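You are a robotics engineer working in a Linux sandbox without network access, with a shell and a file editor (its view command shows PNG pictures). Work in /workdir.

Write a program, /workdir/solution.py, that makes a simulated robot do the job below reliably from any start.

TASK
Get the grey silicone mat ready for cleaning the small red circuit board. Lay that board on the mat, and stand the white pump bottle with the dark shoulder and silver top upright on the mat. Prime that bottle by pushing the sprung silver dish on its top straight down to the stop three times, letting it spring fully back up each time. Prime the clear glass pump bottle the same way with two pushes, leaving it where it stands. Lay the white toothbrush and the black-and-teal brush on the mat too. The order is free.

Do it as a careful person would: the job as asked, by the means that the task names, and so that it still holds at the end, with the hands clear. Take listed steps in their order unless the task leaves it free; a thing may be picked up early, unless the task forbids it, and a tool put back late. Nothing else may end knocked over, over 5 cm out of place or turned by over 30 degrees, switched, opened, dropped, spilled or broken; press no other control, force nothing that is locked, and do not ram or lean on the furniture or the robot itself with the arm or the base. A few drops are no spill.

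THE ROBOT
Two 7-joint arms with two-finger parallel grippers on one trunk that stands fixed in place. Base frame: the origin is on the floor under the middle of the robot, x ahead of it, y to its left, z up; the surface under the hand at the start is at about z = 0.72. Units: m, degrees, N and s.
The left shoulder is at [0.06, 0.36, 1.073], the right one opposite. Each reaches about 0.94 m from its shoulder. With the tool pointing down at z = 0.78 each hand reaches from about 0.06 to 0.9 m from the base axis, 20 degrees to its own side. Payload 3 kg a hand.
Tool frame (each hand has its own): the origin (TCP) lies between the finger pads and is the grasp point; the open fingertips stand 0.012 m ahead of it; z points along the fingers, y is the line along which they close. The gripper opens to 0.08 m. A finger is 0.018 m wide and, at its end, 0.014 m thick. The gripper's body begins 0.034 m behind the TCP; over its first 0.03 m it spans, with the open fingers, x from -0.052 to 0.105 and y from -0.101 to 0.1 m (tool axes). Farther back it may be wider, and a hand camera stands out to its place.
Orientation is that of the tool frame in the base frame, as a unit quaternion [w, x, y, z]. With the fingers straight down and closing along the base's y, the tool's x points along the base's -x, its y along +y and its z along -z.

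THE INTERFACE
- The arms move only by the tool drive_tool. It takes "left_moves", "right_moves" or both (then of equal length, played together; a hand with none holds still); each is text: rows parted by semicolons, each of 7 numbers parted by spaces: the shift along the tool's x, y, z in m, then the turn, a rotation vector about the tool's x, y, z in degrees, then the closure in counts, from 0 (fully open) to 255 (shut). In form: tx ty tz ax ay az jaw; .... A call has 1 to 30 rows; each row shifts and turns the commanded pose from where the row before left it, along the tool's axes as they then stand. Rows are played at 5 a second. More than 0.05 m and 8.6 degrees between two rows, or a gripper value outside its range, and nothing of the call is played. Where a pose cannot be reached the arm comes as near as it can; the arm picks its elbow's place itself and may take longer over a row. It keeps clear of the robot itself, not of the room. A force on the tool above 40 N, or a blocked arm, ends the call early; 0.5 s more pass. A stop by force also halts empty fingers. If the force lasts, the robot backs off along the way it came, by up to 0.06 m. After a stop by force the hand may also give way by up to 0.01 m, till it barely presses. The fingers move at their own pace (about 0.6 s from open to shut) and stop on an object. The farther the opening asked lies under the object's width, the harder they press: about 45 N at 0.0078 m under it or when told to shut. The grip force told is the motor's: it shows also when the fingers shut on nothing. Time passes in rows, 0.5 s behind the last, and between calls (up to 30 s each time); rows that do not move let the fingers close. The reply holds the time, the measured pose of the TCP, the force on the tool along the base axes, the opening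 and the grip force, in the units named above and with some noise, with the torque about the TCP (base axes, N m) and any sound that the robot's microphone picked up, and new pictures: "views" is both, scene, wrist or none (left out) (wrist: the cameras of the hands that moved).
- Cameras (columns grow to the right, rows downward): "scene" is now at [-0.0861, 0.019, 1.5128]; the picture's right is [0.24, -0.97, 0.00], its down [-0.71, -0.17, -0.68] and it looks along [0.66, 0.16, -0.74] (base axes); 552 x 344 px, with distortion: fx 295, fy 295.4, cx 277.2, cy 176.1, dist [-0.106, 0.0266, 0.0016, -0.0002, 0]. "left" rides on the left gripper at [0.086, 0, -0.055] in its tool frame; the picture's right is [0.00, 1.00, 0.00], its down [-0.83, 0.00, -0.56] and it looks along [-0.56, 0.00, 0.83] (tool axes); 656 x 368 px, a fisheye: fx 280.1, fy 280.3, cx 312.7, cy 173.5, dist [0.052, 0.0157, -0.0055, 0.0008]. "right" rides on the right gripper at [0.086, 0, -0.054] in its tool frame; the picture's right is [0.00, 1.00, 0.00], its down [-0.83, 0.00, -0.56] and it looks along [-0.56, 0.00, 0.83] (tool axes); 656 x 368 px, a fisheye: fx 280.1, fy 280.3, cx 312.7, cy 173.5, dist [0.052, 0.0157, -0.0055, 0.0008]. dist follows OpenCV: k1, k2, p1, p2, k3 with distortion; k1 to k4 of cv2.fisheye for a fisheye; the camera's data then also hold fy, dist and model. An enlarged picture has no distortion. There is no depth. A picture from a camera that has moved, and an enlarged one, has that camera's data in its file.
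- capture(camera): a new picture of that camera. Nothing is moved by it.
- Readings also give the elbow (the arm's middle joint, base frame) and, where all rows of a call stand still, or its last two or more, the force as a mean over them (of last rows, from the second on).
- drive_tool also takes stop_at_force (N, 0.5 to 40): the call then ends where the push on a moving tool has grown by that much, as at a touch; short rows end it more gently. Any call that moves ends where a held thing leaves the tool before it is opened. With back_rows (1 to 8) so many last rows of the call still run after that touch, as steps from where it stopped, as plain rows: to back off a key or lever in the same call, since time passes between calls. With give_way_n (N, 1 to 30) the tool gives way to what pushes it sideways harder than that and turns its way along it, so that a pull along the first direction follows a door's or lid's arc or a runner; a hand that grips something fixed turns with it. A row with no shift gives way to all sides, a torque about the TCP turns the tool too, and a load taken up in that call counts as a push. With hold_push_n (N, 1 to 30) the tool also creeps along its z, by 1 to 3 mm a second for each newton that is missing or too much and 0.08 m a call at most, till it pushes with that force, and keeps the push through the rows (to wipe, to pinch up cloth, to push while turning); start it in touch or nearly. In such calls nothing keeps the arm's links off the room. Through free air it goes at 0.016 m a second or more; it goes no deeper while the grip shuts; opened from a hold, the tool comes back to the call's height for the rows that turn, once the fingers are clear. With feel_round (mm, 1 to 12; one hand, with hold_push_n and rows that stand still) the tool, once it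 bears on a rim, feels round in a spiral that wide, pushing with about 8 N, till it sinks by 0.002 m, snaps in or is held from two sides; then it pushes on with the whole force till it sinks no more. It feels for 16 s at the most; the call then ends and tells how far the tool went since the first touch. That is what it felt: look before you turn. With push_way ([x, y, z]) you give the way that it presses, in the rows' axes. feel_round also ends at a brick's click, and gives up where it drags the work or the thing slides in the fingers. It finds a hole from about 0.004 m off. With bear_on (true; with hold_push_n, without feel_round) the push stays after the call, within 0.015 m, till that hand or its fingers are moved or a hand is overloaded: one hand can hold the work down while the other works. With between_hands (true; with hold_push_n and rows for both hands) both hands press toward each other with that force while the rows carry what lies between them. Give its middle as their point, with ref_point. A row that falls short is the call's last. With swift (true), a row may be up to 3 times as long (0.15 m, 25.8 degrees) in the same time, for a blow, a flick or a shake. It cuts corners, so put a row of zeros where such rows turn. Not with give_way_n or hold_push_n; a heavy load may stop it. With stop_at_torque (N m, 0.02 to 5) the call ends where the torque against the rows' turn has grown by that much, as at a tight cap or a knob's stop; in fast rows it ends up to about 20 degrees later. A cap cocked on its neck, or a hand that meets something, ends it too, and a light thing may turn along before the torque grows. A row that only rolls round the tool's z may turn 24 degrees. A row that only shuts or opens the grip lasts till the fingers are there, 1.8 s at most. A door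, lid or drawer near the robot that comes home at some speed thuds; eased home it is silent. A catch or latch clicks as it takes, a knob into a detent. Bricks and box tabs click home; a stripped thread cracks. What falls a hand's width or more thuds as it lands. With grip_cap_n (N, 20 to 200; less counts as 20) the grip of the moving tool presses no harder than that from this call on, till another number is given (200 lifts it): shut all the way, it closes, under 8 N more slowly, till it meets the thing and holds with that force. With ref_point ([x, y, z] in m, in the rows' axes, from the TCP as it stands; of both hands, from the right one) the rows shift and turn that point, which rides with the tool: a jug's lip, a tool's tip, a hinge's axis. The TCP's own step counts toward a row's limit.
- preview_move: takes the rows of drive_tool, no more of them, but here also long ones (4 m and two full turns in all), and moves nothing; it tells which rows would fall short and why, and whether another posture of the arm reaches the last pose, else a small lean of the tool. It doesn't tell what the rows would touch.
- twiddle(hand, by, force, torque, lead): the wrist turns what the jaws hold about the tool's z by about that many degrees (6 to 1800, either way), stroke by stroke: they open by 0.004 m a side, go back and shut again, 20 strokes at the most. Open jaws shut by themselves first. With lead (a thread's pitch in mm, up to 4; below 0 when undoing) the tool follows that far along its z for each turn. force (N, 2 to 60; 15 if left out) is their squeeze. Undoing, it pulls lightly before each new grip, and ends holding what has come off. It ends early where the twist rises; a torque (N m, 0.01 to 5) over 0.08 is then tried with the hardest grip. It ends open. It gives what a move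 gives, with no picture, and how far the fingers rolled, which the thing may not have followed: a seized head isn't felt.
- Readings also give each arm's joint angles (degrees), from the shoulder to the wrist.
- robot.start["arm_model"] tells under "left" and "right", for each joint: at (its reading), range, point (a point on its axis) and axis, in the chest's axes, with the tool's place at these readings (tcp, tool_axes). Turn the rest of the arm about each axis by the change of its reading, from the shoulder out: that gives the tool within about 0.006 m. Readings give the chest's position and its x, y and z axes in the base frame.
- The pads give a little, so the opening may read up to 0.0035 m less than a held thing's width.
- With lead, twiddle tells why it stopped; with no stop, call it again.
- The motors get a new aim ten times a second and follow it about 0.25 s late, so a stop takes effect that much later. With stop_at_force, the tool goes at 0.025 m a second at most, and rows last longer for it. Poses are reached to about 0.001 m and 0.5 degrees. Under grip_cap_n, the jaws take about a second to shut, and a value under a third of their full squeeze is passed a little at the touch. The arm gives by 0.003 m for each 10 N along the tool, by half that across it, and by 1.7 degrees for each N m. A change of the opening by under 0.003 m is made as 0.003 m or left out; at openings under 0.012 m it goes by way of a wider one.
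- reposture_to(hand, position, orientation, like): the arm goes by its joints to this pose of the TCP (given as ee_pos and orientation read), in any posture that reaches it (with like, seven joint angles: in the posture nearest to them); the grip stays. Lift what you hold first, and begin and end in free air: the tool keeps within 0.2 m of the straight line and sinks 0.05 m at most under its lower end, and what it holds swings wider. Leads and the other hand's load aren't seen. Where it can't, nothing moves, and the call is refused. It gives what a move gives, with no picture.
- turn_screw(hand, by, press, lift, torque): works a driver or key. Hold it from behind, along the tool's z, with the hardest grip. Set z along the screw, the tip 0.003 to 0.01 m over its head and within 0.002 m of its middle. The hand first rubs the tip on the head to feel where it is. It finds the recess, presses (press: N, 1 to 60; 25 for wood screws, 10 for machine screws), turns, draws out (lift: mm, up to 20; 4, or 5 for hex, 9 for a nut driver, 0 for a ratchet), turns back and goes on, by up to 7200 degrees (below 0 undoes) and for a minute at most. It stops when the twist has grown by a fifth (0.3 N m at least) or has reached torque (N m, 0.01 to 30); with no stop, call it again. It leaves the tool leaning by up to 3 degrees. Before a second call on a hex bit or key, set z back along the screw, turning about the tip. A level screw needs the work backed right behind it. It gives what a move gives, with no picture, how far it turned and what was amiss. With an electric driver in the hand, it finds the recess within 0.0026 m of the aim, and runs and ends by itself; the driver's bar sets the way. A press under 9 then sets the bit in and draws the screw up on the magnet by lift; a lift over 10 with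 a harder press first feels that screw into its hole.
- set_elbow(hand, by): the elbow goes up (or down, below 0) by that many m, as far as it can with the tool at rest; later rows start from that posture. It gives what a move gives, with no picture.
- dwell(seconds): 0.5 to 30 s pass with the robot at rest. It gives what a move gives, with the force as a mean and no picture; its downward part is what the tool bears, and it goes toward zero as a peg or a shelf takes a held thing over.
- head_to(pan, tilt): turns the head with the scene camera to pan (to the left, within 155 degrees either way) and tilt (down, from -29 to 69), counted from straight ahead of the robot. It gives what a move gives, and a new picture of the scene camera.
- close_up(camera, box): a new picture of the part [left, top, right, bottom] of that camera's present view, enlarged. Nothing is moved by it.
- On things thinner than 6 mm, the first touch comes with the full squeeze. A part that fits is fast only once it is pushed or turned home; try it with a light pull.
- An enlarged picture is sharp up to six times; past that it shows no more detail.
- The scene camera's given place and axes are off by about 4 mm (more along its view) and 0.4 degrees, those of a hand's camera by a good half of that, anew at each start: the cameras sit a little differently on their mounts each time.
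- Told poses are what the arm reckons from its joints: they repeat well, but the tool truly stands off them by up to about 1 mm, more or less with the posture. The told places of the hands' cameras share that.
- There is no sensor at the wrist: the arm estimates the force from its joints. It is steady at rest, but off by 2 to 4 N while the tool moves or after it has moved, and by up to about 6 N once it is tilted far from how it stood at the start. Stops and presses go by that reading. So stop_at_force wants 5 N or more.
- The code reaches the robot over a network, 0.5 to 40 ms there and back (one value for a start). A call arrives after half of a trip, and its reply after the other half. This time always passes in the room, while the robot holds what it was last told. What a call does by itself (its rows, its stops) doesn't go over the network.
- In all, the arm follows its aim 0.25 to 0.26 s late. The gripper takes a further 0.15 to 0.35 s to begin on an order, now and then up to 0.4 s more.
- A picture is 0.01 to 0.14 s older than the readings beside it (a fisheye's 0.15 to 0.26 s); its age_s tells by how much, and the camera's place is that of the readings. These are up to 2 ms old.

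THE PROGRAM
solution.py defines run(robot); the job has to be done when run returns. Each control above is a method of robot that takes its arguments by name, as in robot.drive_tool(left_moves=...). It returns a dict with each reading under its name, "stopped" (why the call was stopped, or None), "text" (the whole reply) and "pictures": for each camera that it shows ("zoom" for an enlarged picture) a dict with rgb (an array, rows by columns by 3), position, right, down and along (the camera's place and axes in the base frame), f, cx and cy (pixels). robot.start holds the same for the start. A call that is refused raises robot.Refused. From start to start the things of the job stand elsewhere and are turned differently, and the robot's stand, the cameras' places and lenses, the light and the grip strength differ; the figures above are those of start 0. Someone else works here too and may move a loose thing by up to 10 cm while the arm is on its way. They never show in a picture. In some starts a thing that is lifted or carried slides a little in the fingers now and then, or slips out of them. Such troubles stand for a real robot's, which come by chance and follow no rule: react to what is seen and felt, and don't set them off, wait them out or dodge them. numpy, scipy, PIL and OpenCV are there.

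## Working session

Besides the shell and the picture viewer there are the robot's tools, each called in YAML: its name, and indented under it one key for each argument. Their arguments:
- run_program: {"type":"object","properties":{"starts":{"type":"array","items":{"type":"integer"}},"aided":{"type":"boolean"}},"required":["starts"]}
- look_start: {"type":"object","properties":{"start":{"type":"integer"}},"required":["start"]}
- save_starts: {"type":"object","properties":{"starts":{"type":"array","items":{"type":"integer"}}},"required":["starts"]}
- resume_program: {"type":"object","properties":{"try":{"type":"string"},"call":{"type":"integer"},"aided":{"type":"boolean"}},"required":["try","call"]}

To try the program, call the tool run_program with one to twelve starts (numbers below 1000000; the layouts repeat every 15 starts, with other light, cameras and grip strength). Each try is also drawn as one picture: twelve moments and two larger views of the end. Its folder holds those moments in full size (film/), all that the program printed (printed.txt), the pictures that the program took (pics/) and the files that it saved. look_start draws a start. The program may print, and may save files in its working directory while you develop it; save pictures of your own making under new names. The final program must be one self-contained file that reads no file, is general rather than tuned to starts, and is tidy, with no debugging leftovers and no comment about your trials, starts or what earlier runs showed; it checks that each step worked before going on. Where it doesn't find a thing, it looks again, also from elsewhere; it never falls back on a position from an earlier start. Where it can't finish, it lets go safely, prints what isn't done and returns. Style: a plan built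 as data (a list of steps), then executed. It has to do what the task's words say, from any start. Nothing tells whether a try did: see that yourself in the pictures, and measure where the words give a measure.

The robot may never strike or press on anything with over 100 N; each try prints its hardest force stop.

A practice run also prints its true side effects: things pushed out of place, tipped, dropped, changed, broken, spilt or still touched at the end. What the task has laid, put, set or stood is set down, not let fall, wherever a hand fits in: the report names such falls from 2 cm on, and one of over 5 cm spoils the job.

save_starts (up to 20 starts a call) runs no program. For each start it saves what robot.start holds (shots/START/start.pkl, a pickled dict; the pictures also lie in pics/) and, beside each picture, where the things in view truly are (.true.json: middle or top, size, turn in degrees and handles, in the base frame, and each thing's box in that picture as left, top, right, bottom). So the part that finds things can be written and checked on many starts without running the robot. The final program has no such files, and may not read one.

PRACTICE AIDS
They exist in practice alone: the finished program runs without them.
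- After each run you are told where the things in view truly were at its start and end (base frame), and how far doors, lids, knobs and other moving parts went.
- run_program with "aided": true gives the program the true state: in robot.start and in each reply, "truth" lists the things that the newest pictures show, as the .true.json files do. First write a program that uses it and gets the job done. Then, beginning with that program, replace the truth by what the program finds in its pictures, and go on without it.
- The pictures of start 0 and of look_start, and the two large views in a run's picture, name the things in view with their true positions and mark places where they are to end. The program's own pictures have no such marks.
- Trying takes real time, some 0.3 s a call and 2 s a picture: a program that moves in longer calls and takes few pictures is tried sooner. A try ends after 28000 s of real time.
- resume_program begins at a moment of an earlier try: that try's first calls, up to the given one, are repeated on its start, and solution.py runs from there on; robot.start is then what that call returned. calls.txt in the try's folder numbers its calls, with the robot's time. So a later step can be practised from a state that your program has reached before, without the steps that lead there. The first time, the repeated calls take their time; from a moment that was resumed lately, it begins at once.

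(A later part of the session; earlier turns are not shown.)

```bash
cd /workdir; cat dev/p1_things.py dev/p2_vision.py
```

```text
"""Get the silicone mat ready for cleaning the red circuit board.

A hand camera surveys the bench, and the things are found by their known shapes and
colours. From that a plan is built as a list of steps (Prime, Put) and then executed.
Every step looks again from close by before it touches anything and checks its result.
If a step fails, or something is no longer where the plan took it to be, a new plan is
built for what is left.

Units are metres, degrees and newtons. A place is (x, y, yaw) in the base frame; a tool
pose is (x, y, z, yaw, tilt), where yaw and tilt 0 point the fingers straight down with
the camera on the robot's side, and a tilt swings the fingers away from the camera.
"""
from dataclasses import dataclass, replace
from functools import cache
from itertools import product

import cv2
import numpy as np
from scipy.ndimage import maximum_filter1d
from scipy.spatial.transform import Rotation

# ------------------------------------------------------------------ the bench and the things

TABLE_Z = 0.72
MAT_HALF = (0.204, 0.35)
MAT_THICKNESS = 0.003
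TABLE_FRONT = -0.215                        # the table's edge, from the middle of the mat
WORK_AREA = ((-0.2, 0.24), (0.0, 1.0))      # x and y ranges, from the middle of the mat
CLUTTER_HEIGHT, WIRE_HEIGHT = 0.028, 0.006  # allowed for other things that are seen lying about

# The bench's tall equipment, from the middle of the mat: two ends (x, y, height) and a radius.
EQUIPMENT = (
    ((0.285, 0.325, 0.19), (0.12, -0.045, 0.29), 0.024),    # microscope boom
    ((0.02, -0.06, 0.30), (0.12, 0.0, 0.29), 0.04),         # its head arm
    ((-0.135, -0.11, 0.54), (0.02, -0.09, 0.46), 0.07),     # microscope
    ((0.03, 0.03, 0.10), (0.30, 0.055, 0.19), 0.04),        # fume hose
    ((0.21, 0.68, 0.14), (0.24, 0.65, 0.30), 0.03),         # hot air hose
    ((0.24, 0.65, 0.30), (0.45, 0.65, 0.50), 0.03),
    ((0.37, 0.66, 0.20), (0.37, 0.90, 0.20), 0.08),         # hot air station, power supply
    ((0.275, 0.54, 0.04), (0.50, 0.54, 0.04), 0.03),        # socket strip
    ((0.058, 0.817, 0.065), (0.058, 0.935, 0.065), 0.014),  # box of wipes
    ((0.058, 0.817, 0.065), (0.138, 0.817, 0.065), 0.014),
    ((0.1, 0.86, 0.03), (0.1, 0.9, 0.03), 0.05),
)

GREY, SHADOW, WHITE, DARK = (128, 128, 128), (112, 112, 112), (185, 182, 180), (50, 50, 52)
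RED, GREEN, LIME, TEAL = (190, 102, 108), (52, 92, 70), (92, 128, 74), (44, 128, 146)


@dataclass(frozen=True, eq=False)
class Flat:
    """A thing that lies on the bench."""
    name: str
    size: tuple         # length, width, height
    parts: tuple        # seen from above, in mm: colour, middle y, outline as (x, width) pairs
    limits: tuple       # the contrast in each shade beyond which more doesn't count
    holds: tuple        # ways to hold it: place along it, turn of the jaws, width, cost
    sure: float         # the match from which it counts as found


@dataclass(frozen=True, eq=False)
class Bottle:
    """An upright pump bottle; its height is that of the dish's rim."""
    name: str
    size: tuple
    rims: tuple         # visible edges, in mm: height, radius, half the arc towards the viewer
    walls: tuple        # upright outlines, in mm: lower height, upper height, radius
    dark_band: tuple    # in mm: (height, radius) on a dark band and on the light wall under it
    holds: tuple
    sure: float


BOARD = Flat(
    "red circuit board", (0.07, 0.05, 0.016),
    parts=((RED, 0, ((-35, 50), (35, 50))),
           (GREEN, 0, ((-34, 24), (-25, 24))),
           (DARK, 0, ((-13, 12), (-5, 12))),
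           (DARK, -17, ((-11, 8), (9, 8)))),
    limits=(0.04, 0.14, 0.03),
    holds=((0.0, 0, 0.05, 0), (0.012, 0, 0.05, 1), (-0.012, 0, 0.05, 1),
           (0.021, 0, 0.05, 3), (-0.021, 0, 0.05, 3), (0.0, 90, 0.07, 8)),
    sure=0.5)
TOOTHBRUSH = Flat(
    "white toothbrush", (0.178, 0.013, 0.014),
    parts=((SHADOW, 0, ((-91, 9), (-45, 19), (30, 11), (60, 12), (64, 17), (91, 17))),
           (WHITE, 0, ((-89, 4), (-65, 10), (-45, 12), (-10, 9), (30, 5), (61, 5), (63, 10),
                       (89, 10))),
           (LIME, 0, ((-61, 5), (-48, 5)))),
    limits=(0.4, 0.6, 0.6),
    holds=((-0.015, 0, 0.01, 0), (-0.03, 0, 0.011, 0.5), (0.0, 0, 0.009, 1), (-0.045, 0, 0.012, 2),
           (0.018, 0, 0.007, 4), (-0.062, 0, 0.011, 5), (0.045, 0, 0.005, 9),
           (0.075, 0, 0.01, 9)),
    sure=0.5)
BRUSH = Flat(
    "black-and-teal brush", (0.135, 0.013, 0.014),
    parts=((DARK, 0, ((-67, 5), (-48, 10), (-22, 12), (17, 12), (18, 6), (39, 6), (40, 11),
                      (67, 11))),
           (TEAL, 0, ((-22, 12), (17, 12))),
           (TEAL, 0, ((43, 8), (65, 8)))),
    limits=(0.8, 1.2, 0.8),
    holds=((-0.004, 0, 0.012, 0), (0.009, 0, 0.012, 1), (-0.018, 0, 0.012, 1),
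           (-0.034, 0, 0.011, 2), (-0.05, 0, 0.01, 5), (0.028, 0, 0.006, 7), (0.052, 0, 0.011, 6)),
    sure=0.5)
WHITE_BOTTLE = Bottle(
    "white pump bottle", (0.057, 0.057, 0.118),
    rims=((118, 19.5, 180), (113, 16, 180), (95, 23, 90), (80, 23, 75), (57, 27, 75),
          (1, 28, 75)),
    walls=((5, 55, 28.5), (58, 76, 26.5), (81, 94, 23)),
    dark_band=((68, 26.5), (45, 28.5)),
    holds=((0.0, 0, 0.046, 0),),
    sure=0.45)
GLASS_BOTTLE = Bottle(
    "glass pump bottle", (0.062, 0.062, 0.122),
    rims=((124, 15.6, 180), (119.5, 13.1, 180), (100, 18.4, 90), (93, 18.6, 60), (87, 18.6, 75)),
    walls=((87, 100, 18.4),),
    dark_band=(),
    holds=(),
    sure=0.42)
THINGS = (BOARD, TOOTHBRUSH, BRUSH, WHITE_BOTTLE, GLASS_BOTTLE)

# ------------------------------------------------------------------ geometry


def turned(yaw, x, y):
    """(x, y) turned by yaw, stacked on the last axis; the arguments broadcast."""
    c, s = np.cos(np.radians(yaw)), np.sin(np.radians(yaw))
    return np.stack(np.broadcast_arrays(c * x - s * y, s * x + c * y), -1)


def from_frame(place, x, y):
    return place[:2] + turned(place[2], x, y)


def into_frame(place, xy):
    return turned(-place[2], xy[..., 0] - place[0], xy[..., 1] - place[1])


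def at_height(xy, z):
    return np.concatenate([xy, np.broadcast_to(z, xy.shape[:-1])[..., None]], -1)


def steps(half, step):
    """Evenly spaced values from -half to half."""
    n = int(round(half / step))
    return np.arange(-n, n + 1) * step


def pairs(xs, ys):
    return np.stack(np.meshgrid(xs, ys, indexing="ij"), -1).reshape(-1, 2)


def wrapped(angle):
    return (angle + 180) % 360 - 180


def inside_mat(mat, xy):
    """How far points lie inside the mat's outline; below 0 outside."""
    return np.min(MAT_HALF - np.abs(into_frame(mat, xy)), -1)


def inside_table(mat, xy):
    return into_frame(mat, xy)[..., 0] - TABLE_FRONT


def floor_z(mat, xy):
    return TABLE_Z + MAT_THICKNESS * (inside_mat(mat, xy) > 0)


class Grid:
    """A raster on the bench round a place: columns run along its x, rows along its y."""

    def __init__(self, place, half, cell):
        self.place, self.cell = np.asarray(place, float), cell
        self.xs, self.ys = steps(half[0], cell), steps(half[1], cell)
        self.shape = (len(self.ys), len(self.xs))

    def points(self):
        return from_frame(self.place, self.xs[None, :], self.ys[:, None])

    def index(self, xy):
        """The fractional (column, row) of points."""
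        return (into_frame(self.place, xy) - (self.xs[0], self.ys[0])) / self.cell

    def sample(self, raster, xy):
        """The raster's values at points; those beyond it take the value at its border."""
        index = np.rint(self.index(xy)).astype(np.int32)
        return raster[np.clip(index[..., 1], 0, self.shape[0] - 1),
                      np.clip(index[..., 0], 0, self.shape[1] - 1)]

    def hull(self, xy):
        """The mask of the points' convex hull."""
        mask = np.zeros(self.shape, np.uint8)
        cv2.fillConvexPoly(mask, cv2.convexHull(np.rint(self.index(xy)).astype(np.int32)), 1)
        return mask > 0

    def disc(self, radius):
        size = 2 * int(round(radius / self.cell)) + 1
        return cv2.getStructuringElement(cv2.MORPH_ELLIPSE, (size, size))


def work_grid(mat, cell, border=0.0):
    middle, span = np.mean(WORK_AREA, 1), np.ptp(WORK_AREA, axis=1)
    return Grid((*from_frame(mat, *middle), mat[2]), span / 2 + border, cell)


def footprint(thing, places):
    """Points that cover a thing's underside at a place, or at each of several."""
    length, width = thing.size[:2]
    points = pairs(np.linspace(-length / 2, length / 2, int(length / 0.01) + 2),
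                   np.linspace(-width / 2, width / 2, int(width / 0.014) + 2))
    if isinstance(thing, Bottle):
        points *= np.minimum(1, width / 2 / np.maximum(np.hypot(*points.T), 1e-9))[:, None]
    return places[..., None, :2] + turned(places[..., 2:], *points.T)


# ------------------------------------------------------------------ vision


def project(picture, points):
    """The pixels of points in a picture, and whether the picture shows them."""
    axes = np.array([picture["right"], picture["down"], picture["along"]], np.float32)
    x, y, z = np.moveaxis((points - picture["position"]).astype(np.float32) @ axes.T, -1, 0)
    model, k = picture.get("model"), picture.get("dist")
    shown = z > 0.4 * np.hypot(x, y)
    u, v = x / np.maximum(z, 1e-3), y / np.maximum(z, 1e-3)
    if model == "fisheye":
        r = np.maximum(np.hypot(u, v), 1e-6)
        angle = np.arctan(r)
        scale = angle * np.polyval([*k[::-1], 1], angle ** 2) / r
        u, v = u * scale, v * scale
    elif model == "radial":
        r2 = u * u + v * v
        shown &= r2 < 3
        scale = np.polyval([k[4], k[1], k[0], 1], r2)
        u, v = (u * scale + 2 * k[2] * u * v + k[3] * (r2 + 2 * u * u),
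                v * scale + 2 * k[3] * u * v + k[2] * (r2 + 2 * v * v))
    column = picture["cx"] + picture["f"] * u
    row = picture["cy"] + picture.get("fy", picture["f"]) * v
    height, width = picture["rgb"].shape[:2]
    shown &= (column >= 0) & (column <= width - 1) & (row >= 0) & (row <= height - 1)
    return np.stack([column, row], -1).astype(np.float32), shown


def pixel_size(picture, xy):
    """About how much of the bench one pixel covers at a point."""
    ray = np.array([xy[0], xy[1], TABLE_Z]) - picture["position"]
    return max(ray @ picture["along"], 0.05) / picture["f"]


def shades(rgb):
    """Lightness, red against green and blue against yellow, all as logarithms."""
    r, g, b = np.moveaxis(np.log(np.asarray(rgb, np.float32) + 10), -1, 0)
    return np.stack([(r + g + b) / 3, r - g, b - (r + g) / 2], -1)


def top_view(pictures, grid, z):
    """Pictures taken from one spot, joined as the level z looks from above, and what is seen."""
    points = at_height(grid.points(), z)
    total, weight = np.zeros((*grid.shape, 3), np.float32), np.zeros(grid.shape, np.float32)
    for picture in pictures:
        pixels, shown = project(picture, points)
        if not shown.any():
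            continue
        blur = max(0.4 * grid.cell / pixel_size(picture, grid.place), 0.4)
        smooth = cv2.GaussianBlur(picture["rgb"].astype(np.float32), (0, 0), blur)
        view = shades(cv2.remap(smooth, pixels, None, cv2.INTER_LINEAR))
        shared = shown & (weight > 0)
        if shared.any():        # each picture has its own exposure
            view += np.median(total[shared] / weight[shared, None] - view[shared], 0)
        to_border = np.minimum(pixels, np.array(smooth.shape[1::-1]) - pixels).min(-1)
        share = np.where(shown, to_border + 1, 0).astype(np.float32)
        total += view * share[..., None]
        weight += share
    seen = weight > 0
    view = total / np.maximum(weight, 1e-6)[..., None]
    if seen.any():
        view[~seen] = np.median(view[seen], 0)
    return view, seen


def contrast(view, grid, span):
    """How a top view differs from its background, the median over about that span."""
    middle, gain = np.median(view, (0, 1)), np.float32([80, 150, 150])
    coded = np.clip((view - middle) * gain + 128.5, 0, 255).astype(np.uint8)
    background = cv2.medianBlur(coded, 2 * int(span / grid.cell / 2) + 1).astype(np.float32)
    return view - middle - (background - 128) / gain


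def limited(difference, limits):
    return (np.tanh(difference / limits) * limits).astype(np.float32)


def mat_fit(pictures, grid, places, gap):
    """How well the mat's edges show at places: a darker, bluer inside against the table."""
    along_x, along_y = np.linspace(-0.18, 0.18, 16), np.linspace(0.05, 0.33, 10)
    edge = np.concatenate([pairs(along_x, [MAT_HALF[1]]), pairs([MAT_HALF[0]], along_y),
                           pairs([-MAT_HALF[0]], along_y)])
    outward = np.repeat([(0, 1), (1, 0), (-1, 0)], (16, 10, 10), 0)
    view, seen = top_view(pictures, grid, TABLE_Z + MAT_THICKNESS / 2)
    view[~seen] = np.nan

    def shade(offset):
        spots = edge + outward * offset
        return grid.sample(view, places[:, None, :2] + turned(places[:, 2:], *spots.T))

    step = shade(-gap) - shade(gap)
    fit = np.exp(-0.5 * (((step - (-0.31, 0.015, 0.065)) / (0.13, 0.05, 0.05)) ** 2).sum(-1))
    if gap > -TABLE_FRONT - MAT_HALF[0]:     # in front, such a gap reaches over the table's edge
        fit[:, -10:] = np.clip(step[:, -10:, 0], 0, 1) * fit[:, :16].mean(1, keepdims=True)
    return np.nan_to_num(fit).mean(1)


def best_mat(views, guess, half, step, yaws, gap):
    """The best place for the mat near a guess, and its fit in the view that shows it best."""
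    grid = Grid(guess, np.add(half, 0.45), min(step, gap / 2))
    shifts = pairs(steps(half[0], step), steps(half[1], step))
    places = guess + np.concatenate([at_height(shifts, yaw) for yaw in yaws])
    fits = np.array([mat_fit(pictures, grid, places, gap) for pictures in views])
    total = fits.sum(0)
    near_best = (total > 0.95 * total.max()) & (
        np.hypot(*(places - places[total.argmax()])[:, :2].T) < 0.02)
    if not near_best.any():
        return guess, 0.0
    return places[near_best].mean(0), fits[:, total.argmax()].max()


def find_mat(pictures):
    """The mat's place from wide pictures taken from anywhere, or None."""
    views = [[picture] for picture in pictures]
    place, _ = best_mat(views, np.array([0.6, -0.35, 0]), (0.35, 0.55), 0.012, steps(12, 4), 0.018)
    place, fit = best_mat(views, place, (0.024, 0.024), 0.003, steps(4, 1), 0.006)
    return place if fit > 0.2 else None


def refine_mat(pictures, guess):
    place, fit = best_mat([pictures], guess, (0.018, 0.018), 0.0015, steps(3, 0.5), 0.004)
    return place if fit > 0.2 else guess


def flat_pattern(thing, cell):
    """A flat thing with a strip of bench round it, as contrast of zero mean and unit length."""
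    grid = Grid((0, 0, 0), np.add(thing.size[:2], 0.014) / 2, cell)
    fine = 5
    canvas = np.full((grid.shape[0] * fine, grid.shape[1] * fine, 3), GREY, np.uint8)
    for colour, y, outline in thing.parts:
        corners = ([(x, y + width / 2) for x, width in outline]
                   + [(x, y - width / 2) for x, width in outline[::-1]])
        index = (grid.index(np.array(corners) / 1000) + 0.5) * fine - 0.5
        cv2.fillPoly(canvas, [np.rint(index).astype(np.int32)], colour)
    small = cv2.resize(canvas, grid.shape[::-1], interpolation=cv2.INTER_AREA)
    pattern = limited(cv2.GaussianBlur(shades(small), (0, 0), 0.6) - shades(GREY), thing.limits)
    pattern -= pattern.mean((0, 1))
    return pattern / np.linalg.norm(pattern)


def match_flat(thing, pictures, mat, area, yaws):
    """For each yaw and its opposite, the best (match, place) of a flat thing in an area."""
    reach = thing.size[0] / 2 + 0.03
    grid = Grid(area.place, (area.xs[-1] + reach, area.ys[-1] + reach), area.cell)
    view, seen = top_view(pictures, grid, TABLE_Z + 0.007)
    seen &= inside_table(mat, grid.points()) > 0.015
    image = limited(contrast(view, grid, 0.11), thing.limits) * seen[..., None]
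    pattern = flat_pattern(thing, grid.cell)
    rows, columns = pattern.shape[:2]
    corners = from_frame(area.place, *pairs(area.xs[[0, -1]], area.ys[[0, -1]]).T)
    faint = (0.1 * max(thing.limits)) ** 2      # patterns this faint match only in part
    found = []
    for yaw in yaws:
        frame = np.array([*area.place[:2], yaw])
        middles = Grid(frame, np.abs(into_frame(frame, corners)).max(0), grid.cell)
        window = Grid(frame, (middles.xs[-1] + columns // 2 * grid.cell,
                              middles.ys[-1] + rows // 2 * grid.cell), grid.cell)
        patch = cv2.remap(image, grid.index(window.points()).astype(np.float32), None,
                          cv2.INTER_LINEAR)
        spread = cv2.blur(patch * patch, (columns, rows)) - cv2.blur(patch, (columns, rows)) ** 2
        spread = spread.sum(-1)[rows // 2:-(rows // 2), columns // 2:-(columns // 2)]
        norm = np.sqrt((spread + faint) * rows * columns)
        points = middles.points()
        allowed = (np.abs(into_frame(area.place, points)) <= (area.xs[-1], area.ys[-1])).all(-1)
        for turn, drawn in ((0, pattern), (180, pattern[::-1, ::-1].copy())):
            match = cv2.matchTemplate(patch, drawn, cv2.TM_CCORR) / norm * allowed
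            best = np.unravel_index(match.argmax(), match.shape)
            found.append((match[best], np.array([*points[best], wrapped(yaw + turn)])))
    return found


def edge_field(picture, blur):
    """The direction of the picture's edges as a doubled angle, weighted by their clarity."""
    light = cv2.GaussianBlur(shades(picture["rgb"])[..., 0], (0, 0), max(blur / 2, 0.7))
    gy, gx = np.gradient(light * max(blur, 1.4))
    tensor = cv2.GaussianBlur(np.stack([gx * gx - gy * gy, 2 * gx * gy, gx * gx + gy * gy], -1),
                              (0, 0), max(blur * 0.7, 0.7))
    return tensor[..., :2] / (tensor[..., 2:] + 0.05 ** 2), light


def bottle_fit(thing, picture, mat, spots, blur):
    """How well a bottle's outline and tones show in a picture if it stands at those spots."""
    marks = [(h, r, a) for h, r, arc in thing.rims for a in np.arange(7.5 - arc, arc, 15)]
    marks += [(h, r, a) for low, high, r in thing.walls
              for h in np.arange(low, high, 9) for a in (-84, 84)]
    field, light = edge_field(picture, blur / pixel_size(picture, spots.mean(0)))
    towards = picture["position"][:2] - spots
    facing = np.degrees(np.arctan2(towards[:, 1], towards[:, 0]))[:, None]
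    floor = floor_z(mat, spots)[:, None]

    def pixels(height, radius, angle):
        xy = spots[:, None] + turned(facing + angle, radius / 1000, 0)
        return project(picture, at_height(xy, floor + height / 1000))

    height, radius, angle = np.array(marks).T
    here, shown = pixels(height, radius, angle)
    tx, ty = np.moveaxis(pixels(height, radius, angle + 2)[0] - here, -1, 0)
    edges = cv2.remap(field, here, None, cv2.INTER_LINEAR)
    along = (edges[..., 0] * (ty * ty - tx * tx) - edges[..., 1] * 2 * tx * ty)
    fit = (shown * along / (tx * tx + ty * ty + 1e-12)).mean(1)
    if thing.dark_band:
        dark, bright = (cv2.remap(light, pixels(h, r, steps(60, 15))[0], None, cv2.INTER_LINEAR)
                        for h, r in thing.dark_band)
        fit *= 0.6 + 0.4 * np.clip((bright - dark) / 0.5, 0, 1).mean(1)
    return fit


def match_bottle(thing, pictures, mat, area):
    """The local peaks, as (match, place), of a bottle's fit over an area."""
    points = area.points()
    match = np.zeros(area.shape, np.float32)
    for picture in pictures:
        shown = project(picture, at_height(points, TABLE_Z + thing.size[2]))[1]
        if shown.any():
            parts = np.array_split(points[shown], shown.sum() // 8000 + 1)
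            fit = [bottle_fit(thing, picture, mat, spots, 0.6 * area.cell) for spots in parts]
            match[shown] = np.maximum(match[shown], np.concatenate(fit))
    peaks = (match >= cv2.dilate(match, area.disc(0.012))) & (match > 0)
    return list(zip(match[peaks], at_height(points[peaks], 0.0)))


def strongest(found, count, barred):
    """The best few places of (match, place) that lie apart and outside each (place, radius)."""
    kept = []
    for _, place in sorted(found, key=lambda entry: -entry[0]):
        if len(kept) < count and all(np.hypot(*(place - other)[:2]) > radius
                                     for other, radius in barred + kept):
            kept.append((place, 0.02))
    return [place for place, _ in kept]


def locate(thing, pictures, mat, area, others, strictness=1.0):
    """The place of a thing in an area, apart from the places of others; or None."""
    barred = [(place, 0.4 * (thing.size[1] + other.size[1])) for other, place in others.items()]
    found = [(strictness * thing.sure, None)]
    if isinstance(thing, Bottle):
        for guess in strongest(match_bottle(thing, pictures, mat, area), 4, barred):
            found += match_bottle(thing, pictures, mat, Grid(guess, (0.005, 0.005), 0.001))
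    else:
        coarse = match_flat(thing, pictures, mat, area, range(0, 180, 5))
        for guess in strongest(coarse, 3, barred):
            found += match_flat(thing, pictures, mat, Grid(guess, (0.012, 0.005), 0.001),
                                guess[2] + steps(4, 1))
    return max(found, key=lambda entry: entry[0])[1]


def streaks(image, reach=8):
    """The strongest mean of an image along any short line through each pixel."""
    means = []
    for angle in range(0, 180, 12):
        ends = np.rint(reach + turned(angle, np.array((-reach, reach)), 0)).astype(int).tolist()
        line = cv2.line(np.zeros((2 * reach + 1, 2 * reach + 1), np.float32), *ends, 1)
        means.append(np.abs(cv2.filter2D(image, -1, line / line.sum())))
    return np.max(means, 0)


def find_clutter(pictures, mat, places, grid):
    """The height to allow for other things that are seen lying about."""
    view, seen = top_view(pictures, grid, TABLE_Z + MAT_THICKNESS)
    points, eye = grid.points(), pictures[0]["position"]
    hidden = inside_table(mat, points) < 0.005
    for thing, place in places.items():
        base = footprint(thing, place)
        rise = thing.size[2] / (eye[2] - TABLE_Z - thing.size[2])
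        hidden |= grid.hull(np.concatenate([base, base + (base - eye[:2]) * rise]))
    seen &= cv2.dilate(hidden.astype(np.uint8), grid.disc(0.01)) == 0
    from_corner = np.linalg.norm(MAT_HALF - np.abs(into_frame(mat, points)), axis=-1)
    plain = seen & (np.abs(inside_mat(mat, points)) > 0.007) & (from_corner > 0.045)
    bodies = (np.linalg.norm(contrast(view, grid, 0.06), axis=-1) > 0.17) & plain
    bodies = cv2.morphologyEx(bodies.astype(np.uint8), cv2.MORPH_OPEN, grid.disc(0.002))
    bodies = cv2.morphologyEx(bodies, cv2.MORPH_CLOSE, grid.disc(0.012))
    lines = (streaks(contrast(view, grid, 0.007)[..., 0].clip(-0.05, 0.05)) > 0.02) & plain
    _, label, sizes, _ = cv2.connectedComponentsWithStats(
        cv2.dilate(lines.astype(np.uint8), grid.disc(0.002)))
    lines = (label > 0) & (sizes[label, 2:4].max(-1) * grid.cell > 0.03)
    return np.maximum(bodies * CLUTTER_HEIGHT, lines * WIRE_HEIGHT)
```

```bash
cd /workdir; cat dev/p3_room.py dev/p4_plan.py
```

```text
# ------------------------------------------------------------------ reach and room for the hand

SHOULDERS = {"left": (0.06, 0.36, 1.073), "right": (0.06, -0.36, 1.073)}
PARKING = {"right": (0.36, -0.42, 1.35, 0, 0), "left": (0.36, 0.42, 1.35, 0, 0)}
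HOVER_Z = 0.93                      # the empty hand travels and looks from this height up
FULL_OPENING = 0.08
MARGINS = (0.005, 0.012, 0.022, 0.04)   # sideways gaps to keep: the first is a must
CROWDING_COSTS = (30, 8, 2, 0.5)        # what it costs to give up each of them


def tool_axes(poses):
    """The tool's axes at a pose, or at each of several, as the columns of a matrix."""
    angles = np.asarray(poses, float)[..., 3:] * (1, -1)
    return Rotation.from_euler("ZY", angles, degrees=True).as_matrix() * (-1, 1, -1)


def from_tool(poses, points):
    return poses[:, None, :3] + points @ tool_axes(poses).swapaxes(1, 2)


def bearing(hand, xy):
    """The direction from the shoulder to points."""
    return np.degrees(np.arctan2(xy[..., 1] - SHOULDERS[hand][1], xy[..., 0] - SHOULDERS[hand][0]))


def unwound(hand, poses):
    """Poses with their yaw counted so that no way between two crosses the wrist's stop."""
    poses = np.array(poses, float)
    poses[..., 3] = bearing(hand, poses) + wrapped(poses[..., 3] - bearing(hand, poses))
    return poses


def strain(hand, poses):
    """What poses cost an arm in stretch and twist; infinite where they are out of reach."""
    along = tool_axes(poses)[..., 2]
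    flange = poses[..., :3] - 0.207 * along - SHOULDERS[hand]
    depth = (flange * along).sum(-1)
    stretch = np.hypot(depth, np.linalg.norm(flange - depth[..., None] * along, axis=-1) - 0.088)
    twist = (poses[..., 3] - bearing(hand, poses)) * (1 if hand == "right" else -1)
    cost = (twist / 70) ** 2 + np.maximum(np.abs(stretch - 0.495) - 0.17, 0) / 0.02
    return np.where((np.abs(stretch - 0.495) < 0.21) & (np.abs(twist - 25) < 130), cost, np.inf)


def hand_points(opening):
    """The undersides of the fingers, the gripper and the wrist, in the tool frame."""
    fingers = [(x, side * (opening / 2 + out), z) for side in (-1, 1) for x in (-0.009, 0.009)
               for out, z in ((0, 0.012), (0.014, 0.012), (0.024, 0), (0.036, -0.015))]
    body = pairs((-0.025, 0, 0.025), np.linspace(-0.103, 0.103, 9))
    camera_mount = pairs((-0.054, 0.055, 0.08, 0.107), (-0.02, 0.02))
    flange = pairs((-0.08, -0.04), (-0.08, -0.04))
    wrist = turned(np.arange(0, 360, 24), 0.11, 0)
    return np.concatenate([fingers, at_height(body, -0.031), at_height(camera_mount, -0.036),
                           at_height(flange, -0.105), at_height(wrist, -0.17)])


class Bench:
    """What is known of the bench: the mat, the things' places and the height of all else."""

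    def __init__(self, mat, places, views=()):
        self.mat, self.places = mat, places
        self.grid, fine = work_grid(mat, 0.003, border=0.25), work_grid(mat, 0.001)
        points = self.grid.points()
        self.heights = (floor_z(mat, points) - TABLE_Z).astype(np.float32)
        balls = [(height + radius, x, y, radius) for one, other, radius in EQUIPMENT
                 for x, y, height in np.linspace(one, other, 40)]
        for top, x, y, radius in sorted(balls):
            middle = np.rint(self.grid.index(from_frame(mat, x, y))).astype(int)
            cv2.circle(self.heights, middle.tolist(), round(radius / self.grid.cell), top, -1)
        for pictures in views:
            clutter = np.pad(find_clutter(pictures, mat, places, fine)[1:-1, 1:-1], 1)
            np.maximum(self.heights, fine.sample(clutter, points), out=self.heights)

    def is_on_mat(self, thing, place):
        return inside_mat(self.mat, footprint(thing, place)).min() > 0.004


class Relief:
    """The height of all that is on the bench, but for one thing, widened by each margin."""

    def __init__(self, bench, places, without=None):
        self.mat, self.grid = bench.mat, bench.grid
        heights = bench.heights.copy()
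        for thing, place in places.items():
            if thing is not without:
                covered = self.grid.hull(footprint(thing, place))
                heights[covered] = np.maximum(heights[covered], thing.size[2] + MAT_THICKNESS)
        self.levels = TABLE_Z + np.stack([cv2.dilate(heights, self.grid.disc(margin))
                                          for margin in MARGINS], -1)

    def depths(self, points):
        """How deep each set of points lies in the relief, for each margin."""
        return (self.grid.sample(self.levels, points[..., :2]) - points[..., 2:]).max(-2)

    def crowding(self, points):
        """What each set of points costs for lying near things; infinite where it would touch."""
        depths = self.depths(points)
        cost = np.clip(depths / 0.01, 0, 1) @ CROWDING_COSTS
        return np.where(depths[..., 0] > 0.004, np.inf, cost)

    def standing(self, thing, places):
        """The crowding of a thing at each of several places."""
        return self.crowding(at_height(footprint(thing, places),
                                       floor_z(self.mat, places[:, None, :2])))


def route(hand, start, goal, points, relief, clearance, over_table=False):
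    """The cost and poses of the lowest way with one bend that keeps points clear of the relief."""
    along, aside, turn = np.reshape(
        np.meshgrid((0.15, 0.5, 0.85), steps(0.18, 0.03), (0, 0.5, 1)), (3, -1))
    way = goal - start
    bends = start + along[:, None] * way
    bends[:, :2] += turned(np.degrees(np.arctan2(way[1], way[0])), 0, aside)
    bends[:, 3] = start[3] + turn * way[3]
    ways = np.concatenate([np.linspace(start, bends, 14, endpoint=False, axis=1),
                           np.linspace(bends, goal, 15, axis=1)], 1)
    swept = from_tool(ways.reshape(-1, 5), points)
    lifts = np.maximum(relief.depths(swept) + clearance, 0).reshape(len(ways), -1, len(MARGINS))
    lift = maximum_filter1d(lifts[..., 1], 3)
    ways[..., 2] += lift
    hops = np.diff(ways, axis=1)
    length = np.linalg.norm(hops[..., :2], axis=-1)
    cost = (((lift.max(1) - clearance).clip(0) / 0.018) ** 2 + 3 * length.sum(1)
            + 150 * ((lifts[:, 1:, 1:] - clearance).clip(0, 0.05).mean(-1) * length).sum(1)
            + np.abs(hops[..., 3]).max(1) / 20
            + strain(hand, ways.reshape(-1, 5)).reshape(len(ways), -1).clip(0, 300).mean(1))
    if over_table:
        cost += 300 * (0.03 - inside_table(relief.mat, ways[..., :2]).min(1)).clip(0)
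    return cost.min(), ways[cost.argmin()]


# ------------------------------------------------------------------ the plan

PUSHES = {GLASS_BOTTLE: 2, WHITE_BOTTLE: 3}
TO_MAT = (BOARD, TOOTHBRUSH, BRUSH, WHITE_BOTTLE)

FINGER_GAP = 0.002          # between the fingertips and the bench while they hold a flat thing
CAP_HEIGHT = 0.093          # where a bottle is held
CARRY_CLEARANCE = 0.015
RELEASE_PLAY = 0.014        # how much wider than a thing the jaws open to let go of it


@dataclass(frozen=True)
class Grip:
    """A way to hold a thing."""
    hand: str
    along: float        # where along the thing
    turn: float         # the tool's yaw against the thing
    tilt: float
    width: float
    skew: float         # how far the closing jaws turn the thing

    @property
    def opening(self):
        return min(self.width + 0.026 + 0.0004 * abs(self.skew), FULL_OPENING)

    def squared(self, place):
        """Where a thing at a place lies once the jaws have closed on it."""
        yaw = place[2] + self.skew
        return np.array([*from_frame(place, self.along, 0) - turned(yaw, self.along, 0), yaw])

    def poses(self, thing, places, mat):
        """The tool's pose when it holds the thing at a place, or at each of several."""
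        xy, yaw = places[..., :2] + turned(places[..., 2], self.along, 0), places[..., 2] + self.turn
        if isinstance(thing, Bottle):
            z = floor_z(mat, xy) + CAP_HEIGHT
        else:
            tips = pairs((-0.012, 0.012), np.multiply((-1, 1), self.opening / 2 + 0.016))
            z = (floor_z(mat, xy[..., None, :] + turned(yaw[..., None], *tips.T)).max(-1)
                 + FINGER_GAP + turned(self.tilt, 0.012, -0.009)[0])
        rest = np.broadcast_arrays(z, yaw, self.tilt)
        return unwound(self.hand, np.concatenate([xy, np.stack(rest, -1)], -1))


@dataclass(frozen=True, eq=False)
class Put:
    """Pick a thing up where it is and set it down at the goal."""
    thing: object
    place: np.ndarray
    goal: np.ndarray
    grip: Grip

    def ends(self, mat):
        """The tool's poses for picking up and for setting down."""
        return [self.grip.poses(self.thing, place, mat)
                for place in (self.grip.squared(self.place), self.goal)]

    def __str__(self):
        return "put the %s at (%.2f, %.2f) with the %s hand" % (
            self.thing.name, *self.goal[:2], self.grip.hand)


@dataclass(frozen=True, eq=False)
class Prime:
    """Push a bottle's dish to its stop so many times with the shut fingertips."""
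    thing: Bottle
    place: np.ndarray
    pushes: int
    hand: str
    yaw: float
    tilt: float

    def __str__(self):
        return "push the dish of the %s %d time(s) with the %s hand" % (
            self.thing.name, self.pushes, self.hand)


def dish_pose(thing, place, mat, yaw, tilt):
    """The pose in which the shut fingertips just touch the middle of a bottle's dish."""
    tip = (0.009 if tilt else 0.0, 0, 0.012)
    dish = at_height(place[:2], floor_z(mat, place[:2]) + thing.size[2])
    return np.array([*(dish - tool_axes((0, 0, 0, yaw, tilt)) @ tip), yaw, tilt])


def carry_route(put, relief):
    """The cost and poses of the way from the step's place to its goal."""
    start, goal = put.ends(relief.mat)
    load = at_height(footprint(put.thing, put.grip.squared(put.place)),
                     floor_z(relief.mat, put.place[:2]))
    points = np.concatenate([hand_points(put.grip.width), (load - start[:3]) @ tool_axes(start)])
    return route(put.grip.hand, start, goal, points, relief, CARRY_CLEARANCE, over_table=True)


class Planner:
    """Builds the list of steps that is left to do."""

    def __init__(self, bench, failures):
        self.bench, self.mat, self.failures = bench, bench.mat, failures
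        self.goals = cache(self.goals)

    def effort(self, hand, poses):
        """The strain of poses, and more for those near one that has failed before."""
        cost = strain(hand, poses)
        for failed_hand, pose in self.failures:
            near = ((np.linalg.norm(poses[..., :2] - pose[:2], axis=-1) < 0.03)
                    & (np.abs(poses[..., 3] - pose[3]) < 20))
            cost = cost + 15 * near * (failed_hand == hand)
        return cost

    def grips(self, thing, place, relief, awkward):
        """The best few (cost, grip) for each hand and tilt; awkward ones may be steep or askew."""
        is_round = isinstance(thing, Bottle)
        turns = range(0, 360, 15 if is_round else 180)
        skews = (0, -18, 18, -32, 32) if awkward and thing.size[1] < 0.02 else (0,)
        for hand, tilt in product(SHOULDERS, (0, 12, 22, 30) if awkward else (0, 12)):
            options = []
            for (along, turn, width, cost), more, skew in product(thing.holds, turns, skews):
                grip = Grip(hand, along, turn + more, tilt, width, skew)
                held = grip.squared(place)[None]
                pose = grip.poses(thing, held, self.mat)
                cost += (self.effort(hand, pose) + tilt / (5 if is_round else 2)
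                         + relief.crowding(from_tool(pose, hand_points(grip.opening)))
                         + (abs(skew) / 4 + relief.standing(thing, held) if skew else 0))[0]
                if cost < np.inf:
                    options.append((cost, grip))
            yield from sorted(options, key=lambda option: option[0])[:2 if is_round else 4]

    def goals(self, thing, on_mat):
        """The places that suit a thing, on the mat or else near it, and their costs."""
        ys = np.arange(0.1, 0.33, 0.01) if on_mat else np.arange(0.38, 0.7, 0.025)
        spots = from_frame(self.mat, *pairs(np.arange(-0.18, 0.11, 0.01), ys).T)
        places = np.concatenate([at_height(spots, self.mat[2] + yaw) for yaw in range(0, 360, 15)])
        covered = footprint(thing, places)
        inside = inside_mat(self.mat, covered)
        if on_mat:
            room, cost = inside.min(1), 10 * into_frame(self.mat, places)[:, 1]
        else:
            room = np.minimum(-inside.max(1), inside_table(self.mat, covered).min(1) - 0.02)
            cost = 20 + 60 * np.linalg.norm(into_frame(self.mat, places) - (-0.1, 0.35), axis=1)
        cost += 300 * (0.025 - room).clip(0)
        free = (room > 0.014) & (Relief(self.bench, {}).standing(thing, places) < np.inf)
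        return places[free], cost[free]

    def puts(self, thing, places, on_mat, awkward):
        """Up to three different (cost, Put) for a thing, with the things at these places."""
        place, relief = places[thing], Relief(self.bench, places, thing)
        goals, goal_costs = self.goals(thing, on_mat)
        goal_costs = goal_costs + relief.standing(thing, goals) / 2
        options = []
        for grip_cost, grip in self.grips(thing, place, relief, awkward) if len(goals) else ():
            poses = grip.poses(thing, goals, self.mat)
            turn = np.abs(poses[:, 3] - grip.poses(thing, place, self.mat)[3])
            cost = grip_cost + goal_costs + self.effort(grip.hand, poses) + turn / 90
            best = np.argsort(cost)[:800]
            cost = cost[best] + relief.crowding(
                from_tool(poses[best], hand_points(grip.width + RELEASE_PLAY)))
            options += [(c, goal, grip) for c, goal in zip(cost, goals[best]) if c < np.inf]
        chosen = []
        for cost, goal, grip in sorted(options, key=lambda option: option[0]):
            if all(np.hypot(*(goal - put.goal)[:2]) > 0.045 for _, put in chosen):
                put = Put(thing, place, goal, grip)
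                chosen.append((cost + carry_route(put, relief)[0], put))
                if len(chosen) == 3:
                    break
        return chosen

    def waiting(self, places):
        return [thing for thing in TO_MAT
                if thing in places and not self.bench.is_on_mat(thing, places[thing])]

    def sequels(self, spent, puts, places):
        """The states that one more Put leads to.

        A thing that no hand can take to the mat at once is put near it, for the other hand.
        """
        for thing in self.waiting(places):
            is_first_move = all(put.thing is not thing for put in puts)
            ways = product((True, False) if is_first_move else (True,), (False, True))
            options = next(filter(None, (self.puts(thing, places, *way) for way in ways)), [])
            in_the_way = 2 * len(self.waiting(places)) * isinstance(thing, Bottle)
            for cost, put in options:
                yield spent + cost + in_the_way, puts + [put], {**places, thing: put.goal}

    def moves(self):
        """The Puts that bring most things onto the mat, by a beam search over their order."""
        def rank(state):
            return state[0] + 100 * len(self.waiting(state[2]))

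        beam = [(0.0, [], self.bench.places)]
        best = beam[0]
        while beam and self.waiting(best[2]):
            beam = sorted((sequel for state in beam for sequel in self.sequels(*state)), key=rank)[:8]
            best = min([best, *beam], key=rank)
        return best[1]

    def prime(self, thing, places, pushes):
        """The Prime for a bottle, as a list that is empty if there is nothing to be done."""
        if thing not in places or not pushes:
            return []
        relief, options = Relief(self.bench, places, thing), []
        for hand, yaw, tilt in product(SHOULDERS, range(-120, 121, 8), (0, 10, 20, 30)):
            pose = dish_pose(thing, places[thing], self.mat, yaw, tilt)[None]
            cost = (self.effort(hand, pose) + tilt / 5
                    + relief.crowding(from_tool(pose - (0, 0, 0.015, 0, 0), hand_points(0))))[0]
            options.append((cost, Prime(thing, places[thing], pushes, hand, yaw, tilt)))
        cost, step = min(options, key=lambda option: option[0])
        return [step] if cost < np.inf else []

    def plan(self, pushes_left):
        puts = self.moves()
        final = {**self.bench.places, **{put.thing: put.goal for put in puts}}
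        return (self.prime(GLASS_BOTTLE, self.bench.places, pushes_left[GLASS_BOTTLE]) + puts
                + self.prime(WHITE_BOTTLE, final, pushes_left[WHITE_BOTTLE]))
```

```bash
cd /workdir; cat dev/p5_arm.py dev/p6_job.py
```

```text
# ------------------------------------------------------------------ the arms

FAST, SLOW, GENTLE, CREEP = 0.04, 0.012, 0.003, 0.001   # metres a row
TOUCH_FORCE, BUMP_FORCE = 6, 10


class Setback(Exception):
    """A step can't go on as planned."""


def raised(pose, by):
    return np.add(pose, (0, 0, by, 0, 0))


def hovering(pose):
    return raised(pose, max(HOVER_Z - pose[2], 0))


class Arm:
    """One arm with its gripper and its camera."""

    def __init__(self, robot, hand):
        self.robot, self.hand, self.reply, self.jaw = robot, hand, robot.start, 0

    def reading(self, name):
        return np.array(self.reply[f"{self.hand}_{name}"], float)

    def axes(self):
        return Rotation.from_quat(np.roll(self.reading("orientation"), -1)).as_matrix()

    def pose(self):
        axes = self.axes()
        angles = np.degrees(np.arctan2((-axes[0, 1], -axes[2, 0]), (axes[1, 1], -axes[2, 2])))
        return unwound(self.hand, (*self.reading("ee_pos"), *angles))

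    def rows(self, poses):
        position, axes, rows = self.reading("ee_pos"), self.axes(), []
        for pose, next_axes in zip(poses, tool_axes(poses)):
            shift = (pose[:3] - position) @ axes
            turn = Rotation.from_matrix(axes.T @ next_axes).as_rotvec(degrees=True)
            rows.append(" ".join(f"{value:.5f}" for value in (*shift, *turn)) + f" {self.jaw}")
            position, axes = pose[:3], next_axes
        return rows

    def drive(self, rows, **options):
        """Play rows; tell whether they ran to their end."""
        for first in range(0, len(rows), 30):
            moves = {f"{self.hand}_moves": ";".join(rows[first:first + 30])}
            self.reply = self.robot.drive_tool(**moves, **options)
            if self.reply["stopped"]:
                return False
        return True

    def follow(self, waypoints, pace, **options):
        """Go through poses in straight lines; tell whether nothing stopped the arm."""
        poses = [self.pose()]
        for goal in waypoints:
            way = goal - poses[-1]
            count = int(max(np.linalg.norm(way[:3]) / pace, np.abs(way[3:]).sum() / 7)) + 1
            poses.extend(np.linspace(poses[-1], goal, count + 1)[1:])
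        return self.drive(self.rows(poses[1:]), **options)

    def is_at(self, pose, tolerance=0.005):
        error = np.abs(self.pose() - pose)
        return error[:3].max() < tolerance and error[3:].max() < 3

    def move(self, waypoints, pace=FAST, **options):
        """Go through poses in free air."""
        if not (self.follow(waypoints, pace, **options) and self.is_at(waypoints[-1])):
            raise Setback(f"the {self.hand} hand didn't get to where it was sent")

    def can_reach(self, poses):
        moves = {f"{self.hand}_moves": ";".join(self.rows(poses))}
        return "fall short" not in self.robot.preview_move(**moves)["text"]

    def rise(self):
        if self.pose()[2] < HOVER_Z - 0.005:
            self.follow([hovering(self.pose())], FAST / 2)

    def travel(self, goal, relief):
        """Take the empty hand over the loose things and round the equipment to a pose."""
        self.rise()
        goal = unwound(self.hand, goal)
        if not self.is_at(goal):
            way = route(self.hand, self.pose(), goal, hand_points(FULL_OPENING), relief, 0.03)[1]
            if not self.follow(way, FAST):
                raise Setback(f"the {self.hand} arm was stopped on its way")

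    def touch_down(self, pose, beyond):
        """Sink gently to a little beyond a pose; the height over it of a touch, or None."""
        for height, pace in ((0.003, GENTLE), (-beyond, CREEP)):
            if not self.follow([raised(pose, height)], pace, stop_at_force=TOUCH_FORCE):
                return self.pose()[2] - pose[2]
        return None

    def open_to(self, opening):
        self.jaw = round(255 * (1 - min(opening / FULL_OPENING, 1)))
        self.drive([f"0 0 0 0 0 0 {self.jaw}"])

    def holds(self, width):
        return max(width - 0.007, 0.002) < self.reading("grip_width") < width + 0.005

    def look(self, regions):
        """An enlarged picture of each region, given by its corner points."""
        wide = self.robot.capture(camera=self.hand)["pictures"][self.hand]
        pictures = []
        for corners in regions:
            pixels = project(wide, corners)[0]
            box = np.clip([pixels.min(0), pixels.max(0)], 0, wide["rgb"].shape[1::-1]).astype(int)
            if np.all(box[1] - box[0] > 20):
                reply = self.robot.close_up(camera=self.hand, box=box.ravel().tolist())
                pictures.append(reply["pictures"]["zoom"])
        return pictures or [wide]


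# ------------------------------------------------------------------ the job

VIEWPOINTS = ((-0.07, 0.5), (-0.07, 0.26), (-0.07, 0.7), (0.04, 0.42))  # from the mat's middle
HEAD_VIEWS = ((-25, 45), (0, 45), (-50, 45), (25, 45))                  # pan and tilt
DISH_TRAVEL = 0.006
OVERTRAVELS = (0.007, 0.01)  # aimed beyond a dish's stop; the arm's give turns that into force
STOP_FORCE = 6              # well over what a dish's spring can bear
MAX_PLANS = 20


def region(place, half, top):
    """The corners of the space over a rectangle round a place."""
    xy = from_frame(place, *(pairs((-1, 0, 1), (-1, 0, 1)) * half).T)
    return np.concatenate([at_height(xy, TABLE_Z), at_height(xy, TABLE_Z + top)])


def has_moved(thing, place, expected):
    turn = abs(wrapped(place[2] - expected[2])) if isinstance(thing, Flat) else 0
    return np.hypot(*(place - expected)[:2]) > 0.018 or turn > 12


class Job:
    """The robot at work: what it knows of the bench, and the doing of the steps."""

    def __init__(self, robot):
        self.robot = robot
        self.arms = {hand: Arm(robot, hand) for hand in PARKING}
        self.active = None                  # the hand that is not parked
        self.bench = None
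        self.pushes_left = dict(PUSHES)
        self.failures = []                  # (hand, pose) that didn't work

    def begin(self):
        """Park the hands and find the mat; tell whether it was found."""
        for hand, arm in self.arms.items():
            arm.follow([np.array(PARKING[hand], float)], FAST)
        mat = find_mat(list(self.robot.start["pictures"].values()))
        for pan, tilt in HEAD_VIEWS:
            if mat is None:
                mat = find_mat([self.robot.head_to(pan=pan, tilt=tilt)["pictures"]["scene"]])
        if mat is not None:
            self.bench = Bench(mat, {})
        return mat is not None

    def relief(self, without=None):
        return Relief(self.bench, self.bench.places, without)

    def park(self):
        if self.active:
            self.arms[self.active].travel(PARKING[self.active], self.relief())
            self.active = None

    def send(self, hand, pose):
        """Bring a hand to a pose, with the other one out of the way."""
        if hand != self.active:
            self.park()
            self.active = hand
        self.arms[hand].travel(pose, self.relief())
        return self.arms[hand]

    def fail(self, arm, pose, reason):
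        self.failures.append((arm.hand, pose))
        raise Setback(reason)

    # ---- looking

    def overlook(self, viewpoint):
        """Pictures of the whole work area from over a point."""
        mat = self.bench.mat
        pose = np.array([*from_frame(mat, *viewpoint), 1.15, 0, -7])
        hand = min(self.arms, key=lambda hand: strain(hand, pose) + 2 * (hand != self.active))
        if strain(hand, pose) == np.inf:
            return []
        return self.send(hand, pose).look(
            [region(np.array([*from_frame(mat, -0.01, y), mat[2]]), (0.19, 0.13), 0.13)
             for y in (0.25, 0.5, 0.75)])

    def find(self, thing, pictures, mat, others):
        """The place of a thing if it is where it was, else the best anywhere; or None."""
        last = self.bench.places.get(thing)
        if last is not None:
            place = locate(thing, pictures, mat, Grid(last, (0.03, 0.03), 0.003), others)
            if place is not None and not has_moved(thing, place, last):
                return place
        return locate(thing, pictures, mat, work_grid(mat, 0.003), others)

    def survey(self):
        """Find all things afresh, looking from further viewpoints while any is missing."""
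        mat, places, views = self.bench.mat, {}, []
        for pictures in filter(None, map(self.overlook, VIEWPOINTS)):
            if not views:
                mat = refine_mat(pictures, mat)
            views.append(pictures)
            for thing in THINGS:
                if thing not in places:
                    place = self.find(thing, pictures, mat, places)
                    places.update({} if place is None else {thing: place})
            if len(places) == len(THINGS):
                break
        self.bench = Bench(mat, places, views)

    def sight(self, thing, expected, hand, yaw, tilt):
        """Bring a hand over a thing that the survey found and find its place from there."""
        top = np.array([*expected[:2], TABLE_Z + thing.size[2], yaw, tilt])
        axes = tool_axes(top)
        position = top[:3] + 0.02 * axes[:, 0]
        position += axes[:, 2] * (HOVER_Z - position[2]) / axes[2, 2]
        arm = self.send(hand, (*position, yaw, tilt))
        pictures = arm.look([region(expected, np.add(thing.size[:2], 0.06) / 2, thing.size[2])])
        area = Grid(expected, (0.03, 0.03), 0.002)
        place = locate(thing, pictures, self.bench.mat, area, {}, strictness=0.75)
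        if place is None:
            self.fail(arm, unwound(hand, top), f"the {thing.name} isn't seen where it was")
        if has_moved(thing, place, expected):
            raise Setback(f"the {thing.name} has been moved")
        return place

    # ---- priming

    def prime(self, step):
        for _ in range(step.pushes):
            place = self.sight(step.thing, step.place, step.hand, step.yaw, step.tilt)
            touch = dish_pose(step.thing, place, self.bench.mat, step.yaw, step.tilt)
            self.push(self.arms[step.hand], step.thing, unwound(step.hand, touch))

    def push(self, arm, bottle, touch):
        """Push a dish straight down to its stop and let it come up again."""
        if not arm.can_reach([hovering(touch), touch]):
            self.fail(arm, touch, f"the {bottle.name} is out of reach that way")
        if arm.jaw < 255:
            arm.open_to(0)
        arm.move([hovering(touch), raised(touch, 0.012)], SLOW, stop_at_force=BUMP_FORCE)
        unloaded = arm.reading("contact_force")[2]
        for overtravel in OVERTRAVELS:
            free = arm.follow([raised(touch, -DISH_TRAVEL - overtravel)], GENTLE, stop_at_force=25)
            at_stop = not free or abs(arm.reading("contact_force")[2] - unloaded) > STOP_FORCE
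            if at_stop:
                break
        depth = touch[2] - arm.pose()[2]
        print("    push", round(arm.reading("contact_force")[2] - unloaded, 1), round(depth * 1000, 1), overtravel, free)
        arm.follow([raised(touch, 0.025)], GENTLE * 2)
        if not (at_stop and 0 < depth < DISH_TRAVEL + 0.008):
            self.fail(arm, touch, f"the dish of the {bottle.name} wasn't felt at its stop")
        self.pushes_left[bottle] -= 1

    # ---- moving things

    def put(self, step):
        thing, grip, mat = step.thing, step.grip, self.bench.mat
        yaw = step.ends(mat)[0][3]
        step = replace(step, place=self.sight(thing, step.place, grip.hand, yaw, grip.tilt))
        arm, relief = self.arms[grip.hand], self.relief(thing)
        pick, drop = step.ends(mat)
        crowding = (relief.crowding(from_tool(pick[None], hand_points(grip.opening))),
                    relief.crowding(from_tool(drop[None], hand_points(grip.width + RELEASE_PLAY))),
                    relief.standing(thing, step.goal[None]))
        if np.isinf(crowding).any():
            self.fail(arm, pick, f"there is no room to move the {thing.name} that way")
        way = carry_route(step, relief)[1]
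        if not arm.can_reach([hovering(pick), pick, *way[::2], drop, hovering(drop)]):
            self.failures.append((arm.hand, drop))
            self.fail(arm, pick, f"the way of the {thing.name} is out of reach")
        self.grasp(arm, thing, grip, pick)
        self.carry(arm, thing, grip, pick, way, drop)
        self.bench.places[thing] = step.goal
        self.survey()
        if thing not in self.bench.places:
            raise Setback(f"the {thing.name} isn't seen where it was put")

    def grasp(self, arm, thing, grip, pick):
        arm.open_to(grip.opening)
        arm.move([hovering(pick), raised(pick, 0.06)], FAST / 2)
        touch = arm.touch_down(pick, 0)
        print("    touch", touch)
        if touch is not None:
            if touch > MAT_THICKNESS:
                self.fail(arm, pick, f"the fingers didn't get down beside the {thing.name}")
            arm.follow([raised(arm.pose(), FINGER_GAP)], GENTLE)
        arm.open_to(0)
        print("    width", arm.reading("grip_width"), grip.width)
        if not arm.holds(grip.width):
            arm.open_to(grip.opening)
            self.fail(arm, pick, f"the fingers didn't close on the {thing.name}")

    def carry(self, arm, thing, grip, pick, way, drop):
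        """Carry a held thing along a way and set it down; if that fails, take it back."""
        try:
            arrived = arm.follow(way[:1], GENTLE * 2) and arm.follow(way[1:], SLOW)
            if not arm.holds(grip.width):
                raise Setback(f"the {thing.name} has slipped out of the fingers")
            if not (arrived and arm.is_at(way[-1], 0.012) and self.set_down(arm, drop)):
                reached = np.linalg.norm(way[:, :2] - arm.pose()[:2], axis=1).argmin()
                arm.follow(way[reached::-1], SLOW)
                self.set_down(arm, pick)
                self.fail(arm, drop, f"the {thing.name} couldn't be set down there")
        finally:
            arm.open_to(grip.width + RELEASE_PLAY)
            arm.rise()

    @staticmethod
    def set_down(arm, pose):
        """Lower a held thing till the bench bears it; tell whether that is at the right height."""
        for _ in range(2):
            touch = arm.touch_down(pose, 0.01)
            print("    down", touch)
            if touch is None or touch < 0.006:
                return True
        return touch < 0.012

    # ---- the whole

    def execute(self, plan):
        for step in plan:
            place = self.bench.places.get(step.thing)
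            if place is None or has_moved(step.thing, place, step.place):
                raise Setback(f"the {step.thing.name} isn't where the plan has it")
            print(f"Now: {step}.")
            (self.put if isinstance(step, Put) else self.prime)(replace(step, place=place))

    def left_to_do(self):
        places = self.bench.places if self.bench else {}
        return ([f"the {thing.name} isn't seen on the mat" for thing in TO_MAT
                 if thing not in places or not self.bench.is_on_mat(thing, places[thing])]
                + [f"the {bottle.name} lacks {pushes} push(es)"
                   for bottle, pushes in self.pushes_left.items() if pushes])

    def work(self):
        """Survey, plan and execute, till a survey shows that no step is left."""
        for _ in range(MAX_PLANS):
            try:
                self.survey()
                plan = Planner(self.bench, self.failures).plan(self.pushes_left)
                if not plan:
                    return
                self.execute(plan)
            except (Setback, self.robot.Refused) as setback:
                print(f"Planning anew: {setback}.")


def run(robot):
    job = Job(robot)
    try:
        if job.begin():
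            job.work()
            job.park()
    except (Setback, robot.Refused) as setback:
        print(f"Stopping: {setback}.")
    left = job.left_to_do()
    print("Not done: " + "; ".join(left) + "." if left else "The mat is ready.")
```

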